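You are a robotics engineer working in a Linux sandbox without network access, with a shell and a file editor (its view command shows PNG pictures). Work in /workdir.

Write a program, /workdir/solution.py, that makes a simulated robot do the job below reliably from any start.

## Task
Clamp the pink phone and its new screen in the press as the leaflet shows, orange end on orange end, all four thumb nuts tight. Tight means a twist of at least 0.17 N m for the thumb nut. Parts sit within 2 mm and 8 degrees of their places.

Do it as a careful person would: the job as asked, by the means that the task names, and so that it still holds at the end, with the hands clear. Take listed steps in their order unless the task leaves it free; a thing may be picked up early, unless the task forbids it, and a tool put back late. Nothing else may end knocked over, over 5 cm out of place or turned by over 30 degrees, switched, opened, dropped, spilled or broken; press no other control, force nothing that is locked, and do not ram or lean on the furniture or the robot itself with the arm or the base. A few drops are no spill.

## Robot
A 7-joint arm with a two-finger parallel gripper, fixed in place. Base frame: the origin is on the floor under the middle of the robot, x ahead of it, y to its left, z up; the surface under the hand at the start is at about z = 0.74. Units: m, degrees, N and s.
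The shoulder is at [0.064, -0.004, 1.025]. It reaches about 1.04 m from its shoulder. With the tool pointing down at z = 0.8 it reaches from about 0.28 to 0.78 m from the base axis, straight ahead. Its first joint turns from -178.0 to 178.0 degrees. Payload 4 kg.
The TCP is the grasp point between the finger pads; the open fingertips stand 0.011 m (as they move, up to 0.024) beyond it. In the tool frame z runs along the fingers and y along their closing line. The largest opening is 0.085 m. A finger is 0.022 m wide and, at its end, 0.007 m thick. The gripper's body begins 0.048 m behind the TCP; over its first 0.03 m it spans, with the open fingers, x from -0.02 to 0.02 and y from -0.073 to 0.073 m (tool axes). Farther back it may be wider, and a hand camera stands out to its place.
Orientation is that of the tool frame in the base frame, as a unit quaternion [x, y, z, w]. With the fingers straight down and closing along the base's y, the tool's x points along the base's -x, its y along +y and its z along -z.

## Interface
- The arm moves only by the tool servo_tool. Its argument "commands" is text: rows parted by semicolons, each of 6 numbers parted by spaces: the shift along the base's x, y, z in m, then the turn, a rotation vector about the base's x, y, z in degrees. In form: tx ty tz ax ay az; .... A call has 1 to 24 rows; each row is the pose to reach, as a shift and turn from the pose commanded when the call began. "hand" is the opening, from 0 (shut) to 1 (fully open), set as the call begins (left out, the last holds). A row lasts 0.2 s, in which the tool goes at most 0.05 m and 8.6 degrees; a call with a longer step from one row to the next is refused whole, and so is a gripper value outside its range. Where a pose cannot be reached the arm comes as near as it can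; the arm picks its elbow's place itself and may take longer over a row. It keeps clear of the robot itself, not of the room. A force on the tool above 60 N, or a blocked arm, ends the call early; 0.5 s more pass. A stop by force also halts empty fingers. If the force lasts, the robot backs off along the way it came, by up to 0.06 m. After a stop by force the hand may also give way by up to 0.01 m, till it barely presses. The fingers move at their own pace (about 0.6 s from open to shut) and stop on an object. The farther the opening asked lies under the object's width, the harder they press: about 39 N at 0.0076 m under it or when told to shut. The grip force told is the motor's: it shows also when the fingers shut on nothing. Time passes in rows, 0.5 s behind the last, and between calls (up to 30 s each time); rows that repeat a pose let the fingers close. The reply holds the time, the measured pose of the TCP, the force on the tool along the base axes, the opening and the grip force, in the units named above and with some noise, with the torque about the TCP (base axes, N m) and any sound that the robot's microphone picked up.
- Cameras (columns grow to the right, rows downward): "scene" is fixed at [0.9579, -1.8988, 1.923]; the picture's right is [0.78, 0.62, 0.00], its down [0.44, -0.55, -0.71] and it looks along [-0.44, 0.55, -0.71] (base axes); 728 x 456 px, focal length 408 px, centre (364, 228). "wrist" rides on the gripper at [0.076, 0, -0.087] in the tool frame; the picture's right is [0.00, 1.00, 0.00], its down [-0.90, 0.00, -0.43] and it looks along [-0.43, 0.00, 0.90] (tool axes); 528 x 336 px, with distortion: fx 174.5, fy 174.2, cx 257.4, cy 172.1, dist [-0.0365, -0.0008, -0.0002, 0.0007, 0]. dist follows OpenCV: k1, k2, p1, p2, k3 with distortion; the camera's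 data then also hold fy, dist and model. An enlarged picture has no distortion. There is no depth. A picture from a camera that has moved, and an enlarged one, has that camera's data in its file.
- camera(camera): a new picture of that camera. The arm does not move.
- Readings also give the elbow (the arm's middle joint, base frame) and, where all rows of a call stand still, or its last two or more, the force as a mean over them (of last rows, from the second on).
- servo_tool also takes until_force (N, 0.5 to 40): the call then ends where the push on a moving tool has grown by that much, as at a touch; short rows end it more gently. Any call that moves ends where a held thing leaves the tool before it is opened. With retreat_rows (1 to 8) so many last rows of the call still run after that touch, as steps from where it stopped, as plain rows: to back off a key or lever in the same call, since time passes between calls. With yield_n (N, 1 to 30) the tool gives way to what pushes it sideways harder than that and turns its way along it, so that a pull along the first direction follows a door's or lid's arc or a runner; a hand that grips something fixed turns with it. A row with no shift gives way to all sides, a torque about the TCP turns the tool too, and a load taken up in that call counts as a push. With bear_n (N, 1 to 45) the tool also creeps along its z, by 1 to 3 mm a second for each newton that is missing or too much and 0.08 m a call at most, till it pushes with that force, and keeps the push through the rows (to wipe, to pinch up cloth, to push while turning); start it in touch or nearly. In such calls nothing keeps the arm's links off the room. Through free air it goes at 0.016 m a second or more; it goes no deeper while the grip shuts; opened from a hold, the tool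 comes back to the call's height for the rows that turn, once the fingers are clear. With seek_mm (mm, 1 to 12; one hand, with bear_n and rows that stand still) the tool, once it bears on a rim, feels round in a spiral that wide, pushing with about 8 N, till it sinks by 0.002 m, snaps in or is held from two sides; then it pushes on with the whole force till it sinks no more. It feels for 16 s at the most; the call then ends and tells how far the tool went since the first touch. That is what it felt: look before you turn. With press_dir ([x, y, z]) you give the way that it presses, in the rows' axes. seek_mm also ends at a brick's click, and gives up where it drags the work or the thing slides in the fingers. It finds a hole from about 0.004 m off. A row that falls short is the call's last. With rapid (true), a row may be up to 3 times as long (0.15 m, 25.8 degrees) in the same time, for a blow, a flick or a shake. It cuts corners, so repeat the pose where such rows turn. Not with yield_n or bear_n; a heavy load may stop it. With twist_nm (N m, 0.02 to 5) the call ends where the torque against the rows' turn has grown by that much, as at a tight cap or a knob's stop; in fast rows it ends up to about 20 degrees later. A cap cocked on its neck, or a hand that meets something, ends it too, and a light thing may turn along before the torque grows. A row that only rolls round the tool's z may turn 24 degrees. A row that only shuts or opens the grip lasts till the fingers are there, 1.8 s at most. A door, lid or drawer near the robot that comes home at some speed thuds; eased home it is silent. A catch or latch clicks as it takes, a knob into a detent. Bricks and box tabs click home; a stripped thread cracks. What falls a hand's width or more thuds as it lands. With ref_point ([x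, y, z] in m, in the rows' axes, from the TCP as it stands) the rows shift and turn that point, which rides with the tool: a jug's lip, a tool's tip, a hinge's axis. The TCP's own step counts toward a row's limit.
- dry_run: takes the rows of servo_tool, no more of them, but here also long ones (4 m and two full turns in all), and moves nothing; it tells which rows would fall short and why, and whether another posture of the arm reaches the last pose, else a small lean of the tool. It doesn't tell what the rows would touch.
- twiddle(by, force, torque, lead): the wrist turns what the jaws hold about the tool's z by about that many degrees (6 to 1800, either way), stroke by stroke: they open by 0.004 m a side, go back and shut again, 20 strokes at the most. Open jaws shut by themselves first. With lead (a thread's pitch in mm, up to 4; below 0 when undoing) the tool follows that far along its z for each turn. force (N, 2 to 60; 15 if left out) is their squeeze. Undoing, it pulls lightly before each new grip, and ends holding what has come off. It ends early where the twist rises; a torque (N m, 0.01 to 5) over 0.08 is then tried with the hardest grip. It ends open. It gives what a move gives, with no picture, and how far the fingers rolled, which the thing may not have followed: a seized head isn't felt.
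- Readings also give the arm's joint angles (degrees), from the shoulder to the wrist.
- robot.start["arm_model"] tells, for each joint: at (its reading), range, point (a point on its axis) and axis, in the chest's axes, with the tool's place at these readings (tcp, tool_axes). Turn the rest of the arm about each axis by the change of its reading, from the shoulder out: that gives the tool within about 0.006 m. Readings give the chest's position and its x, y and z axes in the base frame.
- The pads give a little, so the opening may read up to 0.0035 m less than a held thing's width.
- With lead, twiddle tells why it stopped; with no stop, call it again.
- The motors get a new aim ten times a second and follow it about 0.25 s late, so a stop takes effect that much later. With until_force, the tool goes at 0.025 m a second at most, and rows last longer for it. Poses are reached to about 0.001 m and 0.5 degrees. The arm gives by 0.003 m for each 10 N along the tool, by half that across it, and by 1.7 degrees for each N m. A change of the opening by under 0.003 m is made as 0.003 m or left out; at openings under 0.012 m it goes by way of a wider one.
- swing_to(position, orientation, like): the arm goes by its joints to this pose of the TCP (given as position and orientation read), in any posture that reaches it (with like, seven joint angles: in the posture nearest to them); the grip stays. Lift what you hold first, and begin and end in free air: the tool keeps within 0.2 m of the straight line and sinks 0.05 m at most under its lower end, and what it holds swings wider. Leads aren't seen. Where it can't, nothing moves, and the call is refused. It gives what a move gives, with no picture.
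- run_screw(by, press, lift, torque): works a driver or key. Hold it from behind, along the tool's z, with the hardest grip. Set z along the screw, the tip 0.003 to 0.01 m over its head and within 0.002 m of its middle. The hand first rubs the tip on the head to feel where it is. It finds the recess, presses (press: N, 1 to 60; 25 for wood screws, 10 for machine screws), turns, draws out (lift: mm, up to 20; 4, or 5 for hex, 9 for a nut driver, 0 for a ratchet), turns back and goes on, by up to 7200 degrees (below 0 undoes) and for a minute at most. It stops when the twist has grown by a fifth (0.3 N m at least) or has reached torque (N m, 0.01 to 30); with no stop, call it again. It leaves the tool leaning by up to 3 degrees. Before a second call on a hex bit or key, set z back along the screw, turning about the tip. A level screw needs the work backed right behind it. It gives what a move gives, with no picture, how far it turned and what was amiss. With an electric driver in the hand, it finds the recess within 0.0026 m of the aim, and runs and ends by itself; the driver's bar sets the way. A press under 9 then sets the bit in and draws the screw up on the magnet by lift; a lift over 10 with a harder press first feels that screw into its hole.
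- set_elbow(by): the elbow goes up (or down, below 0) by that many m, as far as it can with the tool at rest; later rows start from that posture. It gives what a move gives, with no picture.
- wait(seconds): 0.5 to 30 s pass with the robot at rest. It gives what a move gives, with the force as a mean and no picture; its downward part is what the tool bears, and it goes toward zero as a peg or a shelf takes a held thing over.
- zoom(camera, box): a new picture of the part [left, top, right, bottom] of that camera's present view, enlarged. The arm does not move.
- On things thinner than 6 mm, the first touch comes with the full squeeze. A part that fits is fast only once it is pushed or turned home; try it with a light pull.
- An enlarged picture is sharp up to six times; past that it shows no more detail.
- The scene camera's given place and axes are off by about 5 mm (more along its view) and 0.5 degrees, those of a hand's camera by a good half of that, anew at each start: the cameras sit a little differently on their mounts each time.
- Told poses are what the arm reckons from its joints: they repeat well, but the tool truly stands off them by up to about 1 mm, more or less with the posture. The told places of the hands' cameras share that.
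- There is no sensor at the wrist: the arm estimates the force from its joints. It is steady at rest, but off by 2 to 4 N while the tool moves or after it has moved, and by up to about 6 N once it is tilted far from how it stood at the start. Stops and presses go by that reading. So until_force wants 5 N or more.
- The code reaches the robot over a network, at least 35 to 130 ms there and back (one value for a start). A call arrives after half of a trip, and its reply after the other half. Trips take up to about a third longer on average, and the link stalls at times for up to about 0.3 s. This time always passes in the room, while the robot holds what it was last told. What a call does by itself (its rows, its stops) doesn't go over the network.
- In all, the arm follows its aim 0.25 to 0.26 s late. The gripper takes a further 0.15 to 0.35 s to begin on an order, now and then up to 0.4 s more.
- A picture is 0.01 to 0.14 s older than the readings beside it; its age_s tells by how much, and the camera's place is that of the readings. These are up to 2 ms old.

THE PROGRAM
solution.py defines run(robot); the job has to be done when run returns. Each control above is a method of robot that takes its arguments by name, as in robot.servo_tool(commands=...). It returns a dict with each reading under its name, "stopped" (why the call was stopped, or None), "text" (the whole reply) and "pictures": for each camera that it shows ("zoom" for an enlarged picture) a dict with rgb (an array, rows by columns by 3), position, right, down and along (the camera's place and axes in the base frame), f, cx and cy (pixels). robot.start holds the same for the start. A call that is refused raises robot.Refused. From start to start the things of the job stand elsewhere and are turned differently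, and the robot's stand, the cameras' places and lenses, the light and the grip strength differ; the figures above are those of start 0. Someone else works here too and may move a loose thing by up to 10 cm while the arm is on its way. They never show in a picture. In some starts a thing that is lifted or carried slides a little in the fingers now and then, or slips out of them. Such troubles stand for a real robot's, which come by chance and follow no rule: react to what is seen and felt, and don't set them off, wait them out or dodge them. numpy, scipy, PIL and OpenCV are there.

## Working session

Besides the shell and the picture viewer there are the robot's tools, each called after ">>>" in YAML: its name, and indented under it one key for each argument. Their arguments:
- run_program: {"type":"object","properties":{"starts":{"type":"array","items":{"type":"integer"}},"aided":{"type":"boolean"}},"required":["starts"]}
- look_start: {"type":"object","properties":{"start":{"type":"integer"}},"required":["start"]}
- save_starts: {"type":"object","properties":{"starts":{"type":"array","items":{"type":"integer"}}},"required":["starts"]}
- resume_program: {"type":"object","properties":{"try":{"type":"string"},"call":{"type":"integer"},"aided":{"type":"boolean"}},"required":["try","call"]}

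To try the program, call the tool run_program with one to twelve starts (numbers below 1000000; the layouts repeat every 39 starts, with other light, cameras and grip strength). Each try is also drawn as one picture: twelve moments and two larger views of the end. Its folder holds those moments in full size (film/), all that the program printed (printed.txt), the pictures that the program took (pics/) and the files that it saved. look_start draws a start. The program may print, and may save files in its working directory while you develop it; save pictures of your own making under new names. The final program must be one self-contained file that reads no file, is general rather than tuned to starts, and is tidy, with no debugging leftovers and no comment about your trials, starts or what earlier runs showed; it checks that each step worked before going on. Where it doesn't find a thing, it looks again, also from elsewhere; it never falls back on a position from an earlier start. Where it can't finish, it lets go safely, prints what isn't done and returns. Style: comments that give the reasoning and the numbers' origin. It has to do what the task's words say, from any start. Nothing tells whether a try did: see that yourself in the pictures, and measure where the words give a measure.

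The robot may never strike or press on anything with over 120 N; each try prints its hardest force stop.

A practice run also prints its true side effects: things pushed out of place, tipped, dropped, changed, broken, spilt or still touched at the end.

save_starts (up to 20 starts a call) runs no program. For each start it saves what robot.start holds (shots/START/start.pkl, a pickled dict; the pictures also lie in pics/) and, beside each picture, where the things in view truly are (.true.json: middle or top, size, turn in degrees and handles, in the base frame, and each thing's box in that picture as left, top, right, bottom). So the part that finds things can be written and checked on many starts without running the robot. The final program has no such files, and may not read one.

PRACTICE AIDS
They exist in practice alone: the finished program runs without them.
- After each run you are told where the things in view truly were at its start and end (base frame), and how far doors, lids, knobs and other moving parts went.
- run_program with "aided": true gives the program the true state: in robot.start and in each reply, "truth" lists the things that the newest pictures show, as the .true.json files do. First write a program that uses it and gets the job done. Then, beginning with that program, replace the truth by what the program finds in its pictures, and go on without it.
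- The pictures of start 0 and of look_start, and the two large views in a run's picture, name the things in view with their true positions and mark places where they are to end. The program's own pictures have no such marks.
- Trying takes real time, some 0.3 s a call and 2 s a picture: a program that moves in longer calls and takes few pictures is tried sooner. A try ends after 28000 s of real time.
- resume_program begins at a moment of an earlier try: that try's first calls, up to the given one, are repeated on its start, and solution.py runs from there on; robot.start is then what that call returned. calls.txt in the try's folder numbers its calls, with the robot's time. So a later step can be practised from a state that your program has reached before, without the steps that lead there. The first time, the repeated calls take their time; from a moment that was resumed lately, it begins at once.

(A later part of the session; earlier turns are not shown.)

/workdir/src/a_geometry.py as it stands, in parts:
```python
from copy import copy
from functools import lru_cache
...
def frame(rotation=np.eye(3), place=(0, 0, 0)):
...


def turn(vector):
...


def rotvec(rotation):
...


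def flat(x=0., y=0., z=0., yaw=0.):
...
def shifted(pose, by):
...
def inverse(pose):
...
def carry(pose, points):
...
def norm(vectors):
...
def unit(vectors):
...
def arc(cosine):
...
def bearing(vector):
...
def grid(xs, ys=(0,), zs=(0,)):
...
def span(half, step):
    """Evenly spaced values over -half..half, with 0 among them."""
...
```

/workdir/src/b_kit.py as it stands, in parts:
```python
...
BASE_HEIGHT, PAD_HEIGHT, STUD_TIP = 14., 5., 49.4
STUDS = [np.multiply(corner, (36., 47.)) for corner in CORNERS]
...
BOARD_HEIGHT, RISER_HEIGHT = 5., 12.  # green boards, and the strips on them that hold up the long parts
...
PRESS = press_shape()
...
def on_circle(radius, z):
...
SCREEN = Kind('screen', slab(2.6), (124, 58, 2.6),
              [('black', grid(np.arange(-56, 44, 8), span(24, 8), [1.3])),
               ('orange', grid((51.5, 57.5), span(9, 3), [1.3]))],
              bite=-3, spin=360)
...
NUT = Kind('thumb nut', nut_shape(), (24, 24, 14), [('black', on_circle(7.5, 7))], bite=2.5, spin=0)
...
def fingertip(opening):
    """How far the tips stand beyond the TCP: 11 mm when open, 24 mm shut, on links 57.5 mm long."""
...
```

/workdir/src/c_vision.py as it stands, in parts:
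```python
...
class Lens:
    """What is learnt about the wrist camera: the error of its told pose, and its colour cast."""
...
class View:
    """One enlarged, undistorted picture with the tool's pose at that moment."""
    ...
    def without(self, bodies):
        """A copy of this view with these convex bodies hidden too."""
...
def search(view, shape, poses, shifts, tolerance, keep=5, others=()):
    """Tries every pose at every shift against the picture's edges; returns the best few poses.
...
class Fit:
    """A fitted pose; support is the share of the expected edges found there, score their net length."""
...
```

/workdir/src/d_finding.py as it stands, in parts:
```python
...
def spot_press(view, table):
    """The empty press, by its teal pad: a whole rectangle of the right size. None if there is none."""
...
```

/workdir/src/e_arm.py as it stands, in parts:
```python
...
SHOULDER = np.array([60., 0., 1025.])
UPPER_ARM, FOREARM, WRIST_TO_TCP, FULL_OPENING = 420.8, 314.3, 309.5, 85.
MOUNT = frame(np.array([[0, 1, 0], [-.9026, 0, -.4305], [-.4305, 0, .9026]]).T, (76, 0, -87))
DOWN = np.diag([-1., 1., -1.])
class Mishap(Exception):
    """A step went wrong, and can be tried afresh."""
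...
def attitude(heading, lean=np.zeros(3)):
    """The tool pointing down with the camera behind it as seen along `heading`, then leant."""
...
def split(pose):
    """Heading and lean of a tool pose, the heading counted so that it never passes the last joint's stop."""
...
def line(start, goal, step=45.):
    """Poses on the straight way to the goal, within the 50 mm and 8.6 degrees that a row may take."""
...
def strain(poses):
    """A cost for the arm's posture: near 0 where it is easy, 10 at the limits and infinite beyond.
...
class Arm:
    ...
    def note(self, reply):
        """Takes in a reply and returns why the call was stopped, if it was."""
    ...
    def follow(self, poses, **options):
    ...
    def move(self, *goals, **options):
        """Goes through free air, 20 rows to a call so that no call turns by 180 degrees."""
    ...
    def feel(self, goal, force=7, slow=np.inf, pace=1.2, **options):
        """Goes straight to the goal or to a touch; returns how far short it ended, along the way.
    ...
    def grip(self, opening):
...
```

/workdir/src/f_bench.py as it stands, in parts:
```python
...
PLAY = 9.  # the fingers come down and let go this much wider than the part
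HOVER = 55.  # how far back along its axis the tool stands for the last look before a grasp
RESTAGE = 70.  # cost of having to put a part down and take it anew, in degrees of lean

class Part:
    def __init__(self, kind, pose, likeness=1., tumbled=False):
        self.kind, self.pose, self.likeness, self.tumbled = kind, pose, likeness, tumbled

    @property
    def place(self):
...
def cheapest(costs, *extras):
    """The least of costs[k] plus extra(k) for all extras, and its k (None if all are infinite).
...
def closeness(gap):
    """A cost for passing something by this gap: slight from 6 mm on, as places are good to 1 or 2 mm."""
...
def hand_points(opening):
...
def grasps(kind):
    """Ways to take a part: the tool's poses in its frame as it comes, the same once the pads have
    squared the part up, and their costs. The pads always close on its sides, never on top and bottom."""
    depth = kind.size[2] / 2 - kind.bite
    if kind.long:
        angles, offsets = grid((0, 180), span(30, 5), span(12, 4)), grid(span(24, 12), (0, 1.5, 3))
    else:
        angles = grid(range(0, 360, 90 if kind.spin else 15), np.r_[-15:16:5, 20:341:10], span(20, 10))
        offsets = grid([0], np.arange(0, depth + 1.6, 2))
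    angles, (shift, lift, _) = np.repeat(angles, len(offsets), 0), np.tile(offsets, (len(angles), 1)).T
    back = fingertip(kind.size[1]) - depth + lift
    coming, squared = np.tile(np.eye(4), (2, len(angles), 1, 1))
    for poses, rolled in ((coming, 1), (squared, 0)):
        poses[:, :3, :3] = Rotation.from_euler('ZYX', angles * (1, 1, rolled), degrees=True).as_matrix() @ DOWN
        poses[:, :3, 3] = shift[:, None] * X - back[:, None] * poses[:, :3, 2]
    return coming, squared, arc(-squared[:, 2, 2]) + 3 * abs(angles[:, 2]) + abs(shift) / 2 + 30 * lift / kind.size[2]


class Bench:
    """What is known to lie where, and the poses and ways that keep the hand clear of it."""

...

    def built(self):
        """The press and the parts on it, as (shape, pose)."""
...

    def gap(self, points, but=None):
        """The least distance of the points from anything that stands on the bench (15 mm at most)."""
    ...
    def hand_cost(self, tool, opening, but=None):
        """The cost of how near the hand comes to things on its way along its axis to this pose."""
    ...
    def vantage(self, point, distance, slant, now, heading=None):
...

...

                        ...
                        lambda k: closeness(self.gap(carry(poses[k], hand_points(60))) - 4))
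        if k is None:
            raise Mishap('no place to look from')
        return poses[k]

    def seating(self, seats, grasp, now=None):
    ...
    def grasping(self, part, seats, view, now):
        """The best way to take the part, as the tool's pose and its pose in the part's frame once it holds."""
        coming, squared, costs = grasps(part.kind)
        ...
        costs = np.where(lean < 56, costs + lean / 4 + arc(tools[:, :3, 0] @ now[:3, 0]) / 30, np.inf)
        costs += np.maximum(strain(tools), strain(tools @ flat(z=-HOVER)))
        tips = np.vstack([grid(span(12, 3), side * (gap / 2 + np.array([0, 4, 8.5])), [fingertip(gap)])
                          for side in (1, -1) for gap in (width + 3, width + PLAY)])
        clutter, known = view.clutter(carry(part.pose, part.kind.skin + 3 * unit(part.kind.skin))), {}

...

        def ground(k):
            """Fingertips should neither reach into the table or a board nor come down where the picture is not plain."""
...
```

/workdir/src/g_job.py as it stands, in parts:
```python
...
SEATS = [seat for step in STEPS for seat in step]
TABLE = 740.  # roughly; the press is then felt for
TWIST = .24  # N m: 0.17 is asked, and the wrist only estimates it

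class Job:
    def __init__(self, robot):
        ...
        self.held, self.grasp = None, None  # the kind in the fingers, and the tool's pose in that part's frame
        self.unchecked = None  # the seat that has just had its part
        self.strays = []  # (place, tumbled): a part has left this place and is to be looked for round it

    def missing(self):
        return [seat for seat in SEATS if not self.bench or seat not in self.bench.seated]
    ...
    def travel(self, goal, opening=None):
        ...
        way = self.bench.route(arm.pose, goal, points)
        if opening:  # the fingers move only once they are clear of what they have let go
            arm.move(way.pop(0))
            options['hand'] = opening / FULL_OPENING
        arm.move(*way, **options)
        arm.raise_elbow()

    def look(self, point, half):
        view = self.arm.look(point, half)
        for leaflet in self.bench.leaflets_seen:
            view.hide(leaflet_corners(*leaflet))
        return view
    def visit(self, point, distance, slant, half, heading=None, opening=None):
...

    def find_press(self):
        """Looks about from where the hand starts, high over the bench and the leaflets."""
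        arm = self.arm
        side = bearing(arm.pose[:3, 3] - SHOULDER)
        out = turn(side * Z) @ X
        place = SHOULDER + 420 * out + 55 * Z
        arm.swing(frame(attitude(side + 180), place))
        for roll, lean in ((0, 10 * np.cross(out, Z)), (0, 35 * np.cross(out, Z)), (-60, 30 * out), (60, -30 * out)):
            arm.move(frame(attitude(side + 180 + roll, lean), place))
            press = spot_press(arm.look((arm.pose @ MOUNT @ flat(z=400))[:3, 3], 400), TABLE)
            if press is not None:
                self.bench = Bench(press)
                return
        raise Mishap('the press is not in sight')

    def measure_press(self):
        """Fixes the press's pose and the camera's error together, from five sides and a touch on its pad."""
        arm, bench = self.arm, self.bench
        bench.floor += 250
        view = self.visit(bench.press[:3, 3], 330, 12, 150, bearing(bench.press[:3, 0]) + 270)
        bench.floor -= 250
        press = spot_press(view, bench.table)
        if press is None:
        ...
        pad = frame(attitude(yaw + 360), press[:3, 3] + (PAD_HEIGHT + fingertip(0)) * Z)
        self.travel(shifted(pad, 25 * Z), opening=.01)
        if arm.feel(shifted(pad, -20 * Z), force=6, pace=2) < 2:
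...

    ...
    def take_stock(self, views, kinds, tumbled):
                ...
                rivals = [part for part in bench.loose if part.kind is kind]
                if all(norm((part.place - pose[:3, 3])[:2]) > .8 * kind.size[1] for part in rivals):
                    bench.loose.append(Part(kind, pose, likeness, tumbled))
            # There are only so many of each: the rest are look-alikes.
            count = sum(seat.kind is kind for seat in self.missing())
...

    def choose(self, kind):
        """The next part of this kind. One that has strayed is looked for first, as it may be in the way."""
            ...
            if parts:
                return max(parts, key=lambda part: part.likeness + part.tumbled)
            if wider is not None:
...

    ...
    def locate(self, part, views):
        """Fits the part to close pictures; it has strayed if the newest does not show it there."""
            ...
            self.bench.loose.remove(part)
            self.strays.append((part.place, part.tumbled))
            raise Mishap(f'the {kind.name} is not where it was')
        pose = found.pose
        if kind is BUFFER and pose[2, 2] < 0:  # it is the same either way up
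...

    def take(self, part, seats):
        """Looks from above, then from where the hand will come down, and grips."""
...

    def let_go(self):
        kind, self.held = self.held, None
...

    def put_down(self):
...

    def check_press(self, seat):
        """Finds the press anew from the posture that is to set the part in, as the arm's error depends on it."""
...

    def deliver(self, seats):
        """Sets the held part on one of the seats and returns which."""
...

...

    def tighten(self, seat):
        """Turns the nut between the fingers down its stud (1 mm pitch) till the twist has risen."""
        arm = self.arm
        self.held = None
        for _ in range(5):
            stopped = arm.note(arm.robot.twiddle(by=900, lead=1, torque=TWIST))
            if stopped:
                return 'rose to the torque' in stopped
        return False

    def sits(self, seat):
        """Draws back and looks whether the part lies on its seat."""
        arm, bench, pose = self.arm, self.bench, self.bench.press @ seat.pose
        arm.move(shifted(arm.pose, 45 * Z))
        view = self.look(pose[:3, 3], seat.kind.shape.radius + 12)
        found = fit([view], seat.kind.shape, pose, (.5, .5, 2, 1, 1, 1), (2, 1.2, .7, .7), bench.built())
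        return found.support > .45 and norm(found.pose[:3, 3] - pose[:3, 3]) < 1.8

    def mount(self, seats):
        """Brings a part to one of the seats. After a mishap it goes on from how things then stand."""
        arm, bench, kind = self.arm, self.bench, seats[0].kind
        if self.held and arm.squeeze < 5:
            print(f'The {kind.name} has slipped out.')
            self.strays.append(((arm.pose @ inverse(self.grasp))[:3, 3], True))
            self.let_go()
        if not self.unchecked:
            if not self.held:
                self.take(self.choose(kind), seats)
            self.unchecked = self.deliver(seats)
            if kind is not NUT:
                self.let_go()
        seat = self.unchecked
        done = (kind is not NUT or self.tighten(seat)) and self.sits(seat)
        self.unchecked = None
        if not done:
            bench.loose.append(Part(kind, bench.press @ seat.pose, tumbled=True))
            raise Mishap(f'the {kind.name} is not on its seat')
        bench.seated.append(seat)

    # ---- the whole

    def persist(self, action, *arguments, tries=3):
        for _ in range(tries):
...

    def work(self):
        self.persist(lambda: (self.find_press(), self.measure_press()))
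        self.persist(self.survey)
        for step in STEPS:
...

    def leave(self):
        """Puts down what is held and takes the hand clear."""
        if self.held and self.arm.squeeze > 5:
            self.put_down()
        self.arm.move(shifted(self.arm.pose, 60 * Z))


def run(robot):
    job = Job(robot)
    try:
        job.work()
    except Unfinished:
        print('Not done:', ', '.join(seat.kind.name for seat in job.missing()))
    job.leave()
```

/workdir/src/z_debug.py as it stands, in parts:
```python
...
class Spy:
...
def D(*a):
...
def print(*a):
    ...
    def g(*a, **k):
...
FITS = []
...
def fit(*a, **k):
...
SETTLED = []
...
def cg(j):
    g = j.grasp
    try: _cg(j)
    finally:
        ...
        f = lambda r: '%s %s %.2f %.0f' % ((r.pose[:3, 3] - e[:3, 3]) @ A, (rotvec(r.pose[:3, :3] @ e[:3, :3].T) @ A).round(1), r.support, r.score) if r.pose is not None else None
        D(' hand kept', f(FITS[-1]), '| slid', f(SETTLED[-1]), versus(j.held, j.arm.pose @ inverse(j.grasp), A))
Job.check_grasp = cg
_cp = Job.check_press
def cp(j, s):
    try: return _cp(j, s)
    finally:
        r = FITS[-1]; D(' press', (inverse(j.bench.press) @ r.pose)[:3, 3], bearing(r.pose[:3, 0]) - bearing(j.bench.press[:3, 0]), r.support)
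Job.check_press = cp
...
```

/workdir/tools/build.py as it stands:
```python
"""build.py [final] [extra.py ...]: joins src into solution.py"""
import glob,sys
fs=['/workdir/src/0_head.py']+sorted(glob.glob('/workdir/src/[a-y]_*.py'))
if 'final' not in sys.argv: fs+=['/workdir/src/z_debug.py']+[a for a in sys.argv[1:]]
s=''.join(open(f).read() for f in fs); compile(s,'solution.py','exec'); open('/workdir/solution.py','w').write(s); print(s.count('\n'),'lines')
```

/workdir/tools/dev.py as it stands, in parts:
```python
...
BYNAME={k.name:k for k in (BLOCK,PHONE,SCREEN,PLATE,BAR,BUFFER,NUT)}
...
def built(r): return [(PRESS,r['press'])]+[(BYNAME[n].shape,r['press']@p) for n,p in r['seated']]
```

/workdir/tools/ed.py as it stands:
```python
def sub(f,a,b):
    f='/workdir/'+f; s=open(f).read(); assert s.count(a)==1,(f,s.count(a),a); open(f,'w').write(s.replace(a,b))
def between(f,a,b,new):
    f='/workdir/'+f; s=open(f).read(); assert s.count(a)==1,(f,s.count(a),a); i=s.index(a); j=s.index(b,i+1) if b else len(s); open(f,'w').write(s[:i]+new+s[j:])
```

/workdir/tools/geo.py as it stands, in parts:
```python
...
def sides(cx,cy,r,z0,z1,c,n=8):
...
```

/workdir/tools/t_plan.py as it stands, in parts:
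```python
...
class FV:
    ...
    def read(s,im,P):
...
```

```bash
cd /workdir
python3 - <<'E'
import sys; sys.path.insert(0,'tools')
from ed import *
F='src/f_bench.py'
sub(F,"""        self.kind, self.pose, self.likeness, self.tumbled = kind, pose, likeness, tumbled
""","""        self.kind, self.pose, self.likeness, self.tumbled = kind, pose, likeness, tumbled
        self.missed = []  # the tool's poses at grasps that have failed
""")
between(F,"    depth = kind.size[2] / 2 - kind.bite\n","class Bench:",'''    depth, width = kind.size[2] / 2 - kind.bite, kind.size[1]
    if kind.long:
        angles, offsets = grid((0, 180), span(30, 5), span(12, 4)), grid(span(24, 12), (0, 1.5, 3))
    else:
        angles = grid(range(0, 360, 90 if kind.spin else 15), np.r_[-15:16:5, 20:341:10], span(16, 8))
        offsets = grid(span(5, 5) if kind.spin else [0], np.arange(0, depth + 1.6, 2))
    angles, (shift, lift, _) = np.repeat(angles, len(offsets), 0), np.tile(offsets, (len(angles), 1)).T
    along = Rotation.from_euler('z', angles[:, :1], degrees=True).apply(X)
    back = fingertip(width) - depth + lift
    coming, squared = np.tile(np.eye(4), (2, len(angles), 1, 1))
    for poses, rolled in ((coming, 1), (squared, 0)):
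        poses[:, :3, :3] = Rotation.from_euler('ZYX', angles * (1, 1, rolled), degrees=True).as_matrix() @ DOWN
        poses[:, :3, 3] = shift[:, None] * along - back[:, None] * poses[:, :3, 2]
    # The share of each side's height that its pad covers: a rolled hand has one pad ride high.
    middle, half = kind.shape.boxes[0, [2, 5]]
    flanks = (np.cross(Z, along)[:, None, None] * np.array([-width / 2, width / 2])[:, None, None]
              + (middle + half * np.linspace(-.95, .95, 20))[:, None] * Z
              + (kind.long * shift[:, None] * along - coming[:, :3, 3])[:, None, None]) @ coming[:, None, :3, :3]
    cover = ((abs(flanks[..., 0]) < 11) & (flanks[..., 2] < fingertip(width))).mean(2).min(1)
    costs = arc(-squared[:, 2, 2]) + 3 * abs(angles[:, 2]) + abs(shift) / (2 if kind.long else .5) + 2 * lift
    return coming, squared, np.where(cover * 2 * half > min(4, half), costs + 40 * (1 - cover), np.inf)


''')
sub(F,'''        """The best way to take the part, as the tool's pose and its pose in the part's frame once it holds."""''',
'''        """The best way to take the part: the tool's pose, and its pose in the part's frame once it holds."""''')
sub(F,"""        costs += np.maximum(strain(tools), strain(tools @ flat(z=-HOVER)))
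""","""        costs += np.maximum(strain(tools), strain(tools @ flat(z=-HOVER)))
        for missed in part.missed:
            costs += 50 * np.exp(-(norm(tools[:, :3, 2] - missed[:3, 2]) + norm(np.cross(tools[:, :3, 1], missed[:3, 1]))) / .4)
""")
sub(F,"""        if k is None:
            raise Mishap(f'no way to take the {part.kind.name}')
        return tools[k], squared[k]
""",'''        return (None, None) if k is None else (tools[k], squared[k])

    def dragging(self, part, view):
        """How to drag a part into the open under the shut fingertips: the tool's pose and its shift."""
        skin = carry(part.pose, part.kind.skin)
        top, tips = np.r_[part.place[:2], skin[:, 2].max()], grid(span(11, 11), span(7.5, 7.5), [fingertip(0)])
        tools = []
        for heading, *lean in grid(range(0, 360, 15), span(45, 5), span(45, 5)):
            rotation = attitude(heading, np.r_[lean, 0])
            points = tips @ rotation.T
            tools.append(frame(rotation, top - points[points[:, 2] < points[:, 2].min() + 1].mean(0)))
        tools = np.array(tools)
        costs = arc(-tools[:, 2, 2]) + 100 * abs(tools[:, 2, 1]) + np.maximum(strain(tools), strain(tools @ flat(z=-HOVER)))
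        _, k = cheapest(costs, lambda k: self.hand_cost(tools[k], 0, part))
        if k is None:
            raise Mishap(f'the {part.kind.name} is out of reach')
        tool, clutter = tools[k], view.clutter(skin + 3 * unit(skin - part.place))
        body = np.vstack([skin[skin[:, 2] > skin[:, 2].min() + 2], carry(tool, hand_points(0))])

        def cost(shift):
            way = np.linspace(.2, 1, 5)[:, None, None] * shift
            room = part.place + shift + on_circle(part.kind.shape.radius + 25, 0)
            return (closeness(self.gap(body + way, part)) + strain(shifted(tool, shift)) - 2 * self.gap(room, part)
                    + 100 * view.read(clutter, skin + way).mean() + abs(norm((part.place + shift - SHOULDER)[:2]) - 550) / 4)

        shift = min(on_circle(DRAG, 0), key=cost)
        if cost(shift) == np.inf:
            raise Mishap(f'the {part.kind.name} is hemmed in')
        return tool, shift
''')
sub(F,"RESTAGE = 70.","DRAG = 80.  # how far a part is dragged that cannot be gripped where it lies\nRESTAGE = 70.")

G='src/g_job.py'
sub(G,"TWIST = .24  # N m: 0.17 is asked, and the wrist only estimates it","TWIST = .34  # N m: twice the 0.17 asked for, as the wrist only estimates it, to some 0.05\nTHREAD = 5.  # a nut is down after 5 to 6 turns of 1 mm")
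between(G,"    def find_press(self):","    def measure_press(self):",'''    def find_press(self):
        """Looks about from high over the bench and the leaflets, ahead of the robot and to its sides."""
        arm = self.arm
        for side in (25, 60, -15, -55):
            out = turn(side * Z) @ X
            near, far = (frame(attitude(side + 180, lean * np.cross(out, Z)), SHOULDER + 420 * out + 55 * Z) for lean in (10, 35))
            with suppress(arm.robot.Refused):
                arm.swing(near)
                for pose in (near, far):
                    arm.move(pose)
                    press = spot_press(arm.look((arm.pose @ MOUNT @ flat(z=400))[:3, 3], 400), TABLE)
                    if press is not None:
                        self.bench = Bench(press)
                        return
        raise Mishap('the press is not in sight')

''')
sub('src/a_geometry.py',"from copy import copy","from contextlib import suppress\nfrom copy import copy")
sub(G,"""        self.strays = []  # (place, tumbled): a part has left this place and is to be looked for round it
""","""        self.strays = []  # (place, tumbled): a part has left this place and is to be looked for round it
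        self.doubted = []  # places where a close look has not borne out a sighting
""")
sub(G,"""                if all(norm((part.place - pose[:3, 3])[:2]) > .8 * kind.size[1] for part in rivals):
                    bench.loose.append(Part(kind, pose, likeness, tumbled))
""","""                doubts = sum(norm((place - pose[:3, 3])[:2]) < 10 for place in self.doubted)
                if doubts < 2 and all(norm((part.place - pose[:3, 3])[:2]) > .8 * kind.size[1] for part in rivals):
                    bench.loose.append(Part(kind, pose, likeness - .2 * doubts, tumbled or doubts > 0))
""")
sub(G,"key=lambda part: part.likeness + part.tumbled)","key=lambda part: part.likeness + part.tumbled - .6 * len(part.missed))")
sub(G,"""            self.strays.append((part.place, part.tumbled))
""","""            self.strays.append((part.place, part.tumbled))
            self.doubted.append(part.place)
""")
between(G,"    def take(self, part, seats):","    def let_go(self):",'''    def drag(self, part):
        """The pads stick better than the bench does, so a light press on a part's top takes it along."""
        arm = self.arm
        tool, shift = self.bench.dragging(part, self.visit(part.place, 330, 5, 150))
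        self.travel(tool @ flat(z=-HOVER), opening=0)
        arm.move(tool @ flat(z=-10))
        arm.feel(shifted(tool, -4 * Z), force=5)
        arm.follow(line(arm.pose, shifted(arm.pose, shift), 4), bear_n=5, press_dir=[0, 0, -1])
        arm.move(arm.pose @ flat(z=-30))
        self.bench.loose.remove(part)
        self.strays.append((part.place + shift, part.tumbled))

    def take(self, part, seats):
        """Looks from above, then from where the hand will come down, and grips."""
        arm, bench, kind = self.arm, self.bench, part.kind
        width, radius = kind.size[1], kind.shape.radius
        views = [self.visit(part.place, 200, 0, max(45, radius + 15), opening=width + PLAY)]
        for _ in range(4):
            self.locate(part, views)
            tool, grasp = bench.grasping(part, seats, views[0], arm.pose)
            if tool is None or len(part.missed) > 2:
                self.drag(part)
                raise Mishap(f'the {kind.name} could not be gripped where it lay')
            settled = len(views) > 1 and norm(rotvec(tool[:3, :3] @ arm.pose[:3, :3].T)) < 20
            self.travel(tool @ flat(z=-HOVER))
            if settled:
                break
            views[1:] = [self.look(part.place, radius + 12)]
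        if not self.pinch(part, tool):
            arm.grip(width + PLAY)
            arm.move(tool @ flat(z=-HOVER))
            part.missed.append(tool)
            part.tumbled = True
            raise Mishap(f'the fingers missed the {kind.name}')
        bench.loose.remove(part)
        if kind.long and abs(part.place[2] - kind.size[2] / 2 - bench.table - RISER_HEIGHT) < .5:
            bench.risers.append((width, part.pose @ flat(z=-kind.size[2] / 2)))
        error = (inverse(tool) @ arm.pose)[:3, 3]
        self.held, self.grasp = kind, grasp @ flat(error[0], 0, error[2])

    def pinch(self, part, tool):
        """Comes down along the tool's axis and shuts the fingers; tells whether they hold the part."""
        arm, kind = self.arm, part.kind
        width, height = kind.size[1:]
        tight = width - 4  # 4 mm under the width presses with some 19 N
        short = arm.feel(tool, force=8, slow=height + 5, pace=2)
        if kind is SCREEN and part.place[2] < self.bench.table + BOARD_HEIGHT + height:
            # Off its riser it is so thin that the pads ride over it unless their tips bear on the ground.
            arm.feel(shifted(tool, -5 * Z), force=5, pace=.5)
            arm.follow([arm.pose] * 8, hand=tight / FULL_OPENING, bear_n=6)
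        elif short < height - kind.bite - 4:
            if short > 1:  # a fingertip has met something, but enough of the part is left above it
                arm.move(arm.pose @ flat(z=-1.5))
            arm.grip(tight)
        return arm.squeeze > 8 and abs(arm.opening - width) < 3.5

    def check_grasp(self):
        """Measures how the part lies in the fingers: it may have slid along the pads or swung between them."""
        arm, shape = self.arm, self.held.shape
        expected, axes = arm.pose @ inverse(self.grasp), arm.pose[:3, :3]
        view = arm.look(expected[:3, 3], shape.radius + 8)
        kept = fit([view], shape, expected, (1.5, .5, .3, .5, 1, 1), (1.5, 1, .7, .5), axes=axes)
        swung = [frame(turn(swing * axes[:, 1]) @ expected[:3, :3], expected[:3, 3])
                 for swing in span(45, 2.5 if self.held.long else 5)]
        shifts = grid(span(12, 1), [0], range(-4, 13)) @ axes.T
        guesses = [expected] + search(view, shape, [expected], shifts, 1) + search(view, shape, swung, shifts, 1)
        slid = max((fit([view], shape, guess, (2, .5, 2, .5, 4, 1), (1.5, 1, .7, .5), axes=axes) for guess in guesses),
                   key=lambda found: found.score)
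        found = slid if slid.support > kept.support + .04 else kept
        if found.support < .4:
            raise Mishap(f'the {self.held.name} cannot be made out in the fingers')
        self.grasp = inverse(found.pose) @ arm.pose

''')
between(G,"    def tighten(self, seat):","    def mount(self, seats):",'''    def tighten(self, seat):
        """Turns the nut between the fingers down its stud (1 mm pitch); tells whether it has come tight.

        A twist that rises twice before the nut can be down means that it is cocked: it is taken off again.
        """
        arm, turns, early = self.arm, 0, 0
        self.held = None
        # The pads reach to 1 mm over the lower edge of the wheel once it is down, 2.5 mm on from each start.
        place = (self.bench.press @ seat.pose)[:3, 3] + (fingertip(NUT.size[1]) + .5) * Z
        # A weak grip may slip before it reaches the full twist; the last calls ask for less.
        for twist in (TWIST,) * 4 + (.7 * TWIST,) * 2:
            stopped = arm.note(arm.robot.twiddle(by=900, lead=1, torque=twist)) or ''
            turns += arm.reply['fingers rolled'] / 360
            slipped = re.search(r'at about ([\\d.]+) N m', stopped)
            if 'rose to the torque' in stopped or slipped and float(slipped[1]) > .7 * TWIST:
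                early += 1
                if turns > THREAD - 1 or early > 1:
                    return True
            if turns > 1.5:
                arm.move(frame(attitude(split(arm.pose)[0]), place))
        return False

    def sits(self, seat):
        """Draws back and looks whether the part lies on its seat; in doubt it looks from above too.

        A part that rests on a rim is 4 mm high or more at one end; pictures tell heights to 2 mm.
        """
        arm, bench, kind, pose = self.arm, self.bench, seat.kind, self.bench.press @ seat.pose
        arm.move(shifted(arm.pose, 45 * Z))
        views = [self.look(pose[:3, 3], kind.shape.radius + 12)]
        for needed in (.68, .6):
            found = fit(views, kind.shape, pose, (.5, .5, 2, 1, 1, 1), (2, 1.2, .7, .7), bench.built())
            off = carry(found.pose, kind.skin) - carry(pose, kind.skin)
            if found.support > needed and abs(off[:, 2]).max() < 2.6 and norm(off.mean(0)[:2]) < 2:
                return True
            if len(views) == 1:
                views.append(self.visit(pose[:3, 3], 200, 15, kind.shape.radius + 12))
        return False

''')
sub('src/a_geometry.py',"from contextlib","import re\nfrom contextlib")
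sub(G,"""        if opening:  # the fingers""","""        if opening is not None:  # the fingers""")
sub(G,"opening=.01","opening=0")
between(G,"    def leave(self):",None,'''    def leave(self):
        """Puts down what is held and takes the hand clear."""
        if self.held and self.arm.squeeze > 5:
            self.put_down()
        if self.bench:
            self.arm.move(shifted(self.arm.pose, 60 * Z))


def run(robot):
    job = Job(robot)
    try:
        job.work()
    except Unfinished:
        print('Not done:', ', '.join(seat.kind.name for seat in job.missing()))
    with suppress(Unfinished):
        job.persist(job.leave)
''')
Zf='src/z_debug.py'
sub(Zf,"""D(' hand kept', f(FITS[-1]), '| slid', f(SETTLED[-1]),""","""D(' hand kept', f(FITS[n]), '| slid', f(max(FITS[n+1:], key=lambda r: r.score)),""")
sub(Zf,"""    g = j.grasp
""","""    g = j.grasp; n = len(FITS)
""")
E
python3 tools/build.py && python3 tools/t_plan.py 3 18 20 33 35 && cat > /tmp/a.py <<'E'
exec(open('/workdir/tools/dev.py').read())
for s in (1,8):
    c=pickle.load(open(f'out/plan_013_start{s}.pkl','rb'))
    b=Bench(c['press']); b.leaflets=c['leaf']; lens=Lens(); lens.error,lens.white=c['lens']
    v=View(c['pic'],c['tool'],33,lens); k=BYNAME[c['part'][0]]; p=Part(k,c['part'][1]); seats=[q for q in SEATS if q.kind is k]
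    t=time.time(); tool,g=b.grasping(p,seats,v,c['now']); print(k.name,time.time()-t, None if tool is None else (split(tool),arc(-g[2,2])))
    t=time.time(); tool,sh=b.dragging(p,v); print(time.time()-t,split(tool),sh@b.press[:3,:3])
E
python3 /tmp/a.py
```

```text
1641 lines
3 13 plate r737 p-15 r0 tip-4|p bar r710 p0 r0 tip-2|b nut r716 p0 r0 tip-4
18 13 block r712 p0 r0 tip-6|p bar r738 p0 r-4 tip-2|b nut r806 p0 r16 tip-2|b nut r717 p0 r0 tip-4
20 14 block r730 p5 r0 tip-5|plate r712 p0 r0 tip-4|p bar r710 p0 r0 tip-2|uffer r707 p0 r0 tip-3
33 12 creen r733 p5 r-0 tip-4|plate r792 p20 r-0 tip-4
35 11 b nut r734 p0 r8 tip-4
thumb nut 0.1169891357421875 ((np.float64(72.3340604305682), array([19.06, -6.07,  0.  ])), np.float64(19.999999999999993))
0.273848295211792 (np.float64(225.0), array([ 15., -15.,   0.])) [  0.07 -80.     0.  ]
corner block 0.23049688339233398 None
0.3348677158355713 (np.float64(254.99999999999997), array([ 45., -10.,   0.])) [ 44.39 -66.56   0.  ]
```

```bash
cd /workdir && python3 - <<'E'
import sys; sys.path.insert(0,'tools')
from ed import *
G='src/g_job.py'
sub(G,"""        self.unchecked = None  # the seat that has just had its part
""","")
between(G,"    def tighten(self, seat):","    def sits(self, seat):",'''    def tighten(self, seat):
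        """Turns the nut between the fingers down its stud (1 mm pitch) till the twist has risen.

        A rise that comes too early is tried once more; if it holds, the look afterwards tells
        whether the nut is down or cocked.
        """
        arm, turns, rises = self.arm, 0, 0
        self.held = None
        # The tips end 1 mm above the wheel's lower edge, as each call follows the nut down by 2.5 mm.
        place = (self.bench.press @ seat.pose)[:3, 3] + (fingertip(NUT.size[1]) + .5) * Z
        for twist in (TWIST,) * 4 + (.7 * TWIST,) * 2:  # a weak grip may slip short of the full twist
            stopped = arm.note(arm.robot.twiddle(by=900, lead=1, torque=twist)) or ''
            turns += arm.reply['fingers rolled'] / 360
            slipped = re.search(r'at about ([\\d.]+) N m', stopped)
            if 'rose to the torque' in stopped or slipped and float(slipped[1]) > .7 * TWIST:
                rises += 1
                if turns > THREAD or rises > 1:
                    return
            elif turns > 1.5 and arm.opening > NUT.size[1] + 4:
                arm.move(frame(attitude(split(arm.pose)[0]), place))
        raise Mishap('the thumb nut has not come tight')

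    def unscrew(self):
        """Takes off the nut between the fingers."""
        for _ in range(3):
            self.arm.note(self.arm.robot.twiddle(by=-1200, lead=-1, force=40))
            if self.arm.squeeze > 5:
                return

''')
sub(G,"THREAD = 5.  # a nut is down after 5 to 6 turns of 1 mm","THREAD = 4.  # a nut is down after 5 to 6 turns, so not before this many")
sub(G,"""            arm.grip(tight)
""","""            arm.grip(tight)
            if kind is NUT and norm(carry(inverse(self.bench.press), part.place)[:2] - STUDS).min() < 3:
                self.unscrew()
""")
sub(G,'''        """Draws back and looks whether the part''','''        """Looks whether the part''')
sub(G,"""        arm, bench, kind, pose = self.arm, self.bench, seat.kind, self.bench.press @ seat.pose
        arm.move(shifted(arm.pose, 45 * Z))
""","""        bench, kind, pose = self.bench, seat.kind, self.bench.press @ seat.pose
""")
between(G,"        if not self.unchecked:","    # ---- the whole",'''        if not self.held:
            self.take(self.choose(kind), seats)
        seat = self.deliver(seats)
        part = Part(kind, bench.press @ seat.pose, tumbled=True)
        bench.loose.append(part)  # till it is seen on its seat
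        if kind is NUT:
            self.tighten(seat)
        else:
            self.let_go()
        self.persist(arm.move, shifted(arm.pose, 45 * Z))
        if not self.persist(self.sits, seat):
            raise Mishap(f'the {kind.name} is not on its seat')
        bench.loose.remove(part)
        bench.seated.append(seat)

''')
between(G,"    def check_press(self, seat):","    def deliver(self, seats):",'''    def fit_press(self, views, near, doubt, reaches):
        others = [(shape, near @ inverse(self.bench.press) @ pose) for shape, pose in self.bench.built()[1:]]
        return fit(views, PRESS, near, doubt, reaches, others)

    def look_past(self, view):
        """The view less what the held part hides."""
        return view.without([carry(self.arm.pose @ inverse(self.grasp), self.held.skin)])

    def check_press(self, seat):
        """Finds the press anew from the posture that is to set the part in, as the arm's error depends on it."""
        bench = self.bench
        view = self.look_past(self.look((bench.press @ seat.pose)[:3, 3] * .6 + bench.press[:3, 3] * .4, 80))
        found = self.fit_press([view], bench.press, (1, 1, .2, .01, .01, .3), (2, 1.2, .8, .7))
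        if found.support < .4:
            self.refind_press()
            raise Mishap('the press was not where it had been')
        return found.pose

    def refind_press(self):
        """Searches as far round as someone may have moved it, with the hand higher than its studs."""
        bench, best = self.bench, Fit(None)
        with bench.raised(BASE_HEIGHT + STUD_TIP):
            views = [self.look_past(self.visit(bench.press[:3, 3], 300, -10, 170, bearing(bench.press[:3, 0]) + way))
                     for way in (225, 315)]
        for view in views:
            for guess in search(view, PRESS, [bench.press @ flat(yaw=by) for by in span(44, 2)], grid(span(110, 2), span(110, 2)), 2):
                found = self.fit_press(views, guess, (5, 5, .01, .01, .01, 3), (4, 3, 2, 1.5, 1, 1))
                best = max(best, found, key=lambda found: found.score)
        if best.support > .45:
            bench.press = best.pose

''')
sub(G,"""        bench.floor += 250
        view = self.visit(bench.press[:3, 3], 330, 12, 150, bearing(bench.press[:3, 0]) + 270)
        bench.floor -= 250
""","""        with bench.raised(250):  # where the leaflets stand is known only roughly as yet
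            view = self.visit(bench.press[:3, 3], 330, 12, 150, bearing(bench.press[:3, 0]) + 270)
""")
sub(G,"""        arm.move(*way, **options)
""","""        try:
            arm.move(*way, **options)
        except Mishap:
            if norm(arm.reply['contact_force']) > 10 or 'force' in (arm.reply['stopped'] or ''):
                self.bench.floor += 30  # something unseen is in the way
            raise
""")
sub(G,"""    def work(self):
        self.persist(lambda: (self.find_press(), self.measure_press()))
""","""    def get_bearings(self):
        self.find_press()
        self.measure_press()

    def work(self):
        self.persist(self.get_bearings)
""")
F='src/f_bench.py'
sub(F,"""    def built(self):""","""    @contextmanager
    def raised(self, by):
        \"\"\"For a while, all ways go that much higher.\"\"\"
        self.floor += by
        try:
            yield
        finally:
            self.floor -= by

    def built(self):""")
sub('src/a_geometry.py',"from contextlib import suppress","from contextlib import contextmanager, suppress")
Zf='src/z_debug.py'
sub(Zf,"""    try: return _cp(j, s)
    finally:
        r = FITS[-1];""","""    n = len(FITS)
    try: return _cp(j, s)
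    finally:
        r = FITS[n] if len(FITS) > n else FITS[-1];""")
E
python3 tools/build.py; grep -h ' press \[' runs/013_*/dev.txt | awk '{print $NF}' | sort -n | head -8 | tr '\n' ' '
```

```text
1688 lines
] ] 0.62 0.62 0.67 0.67 0.68 0.68 
```

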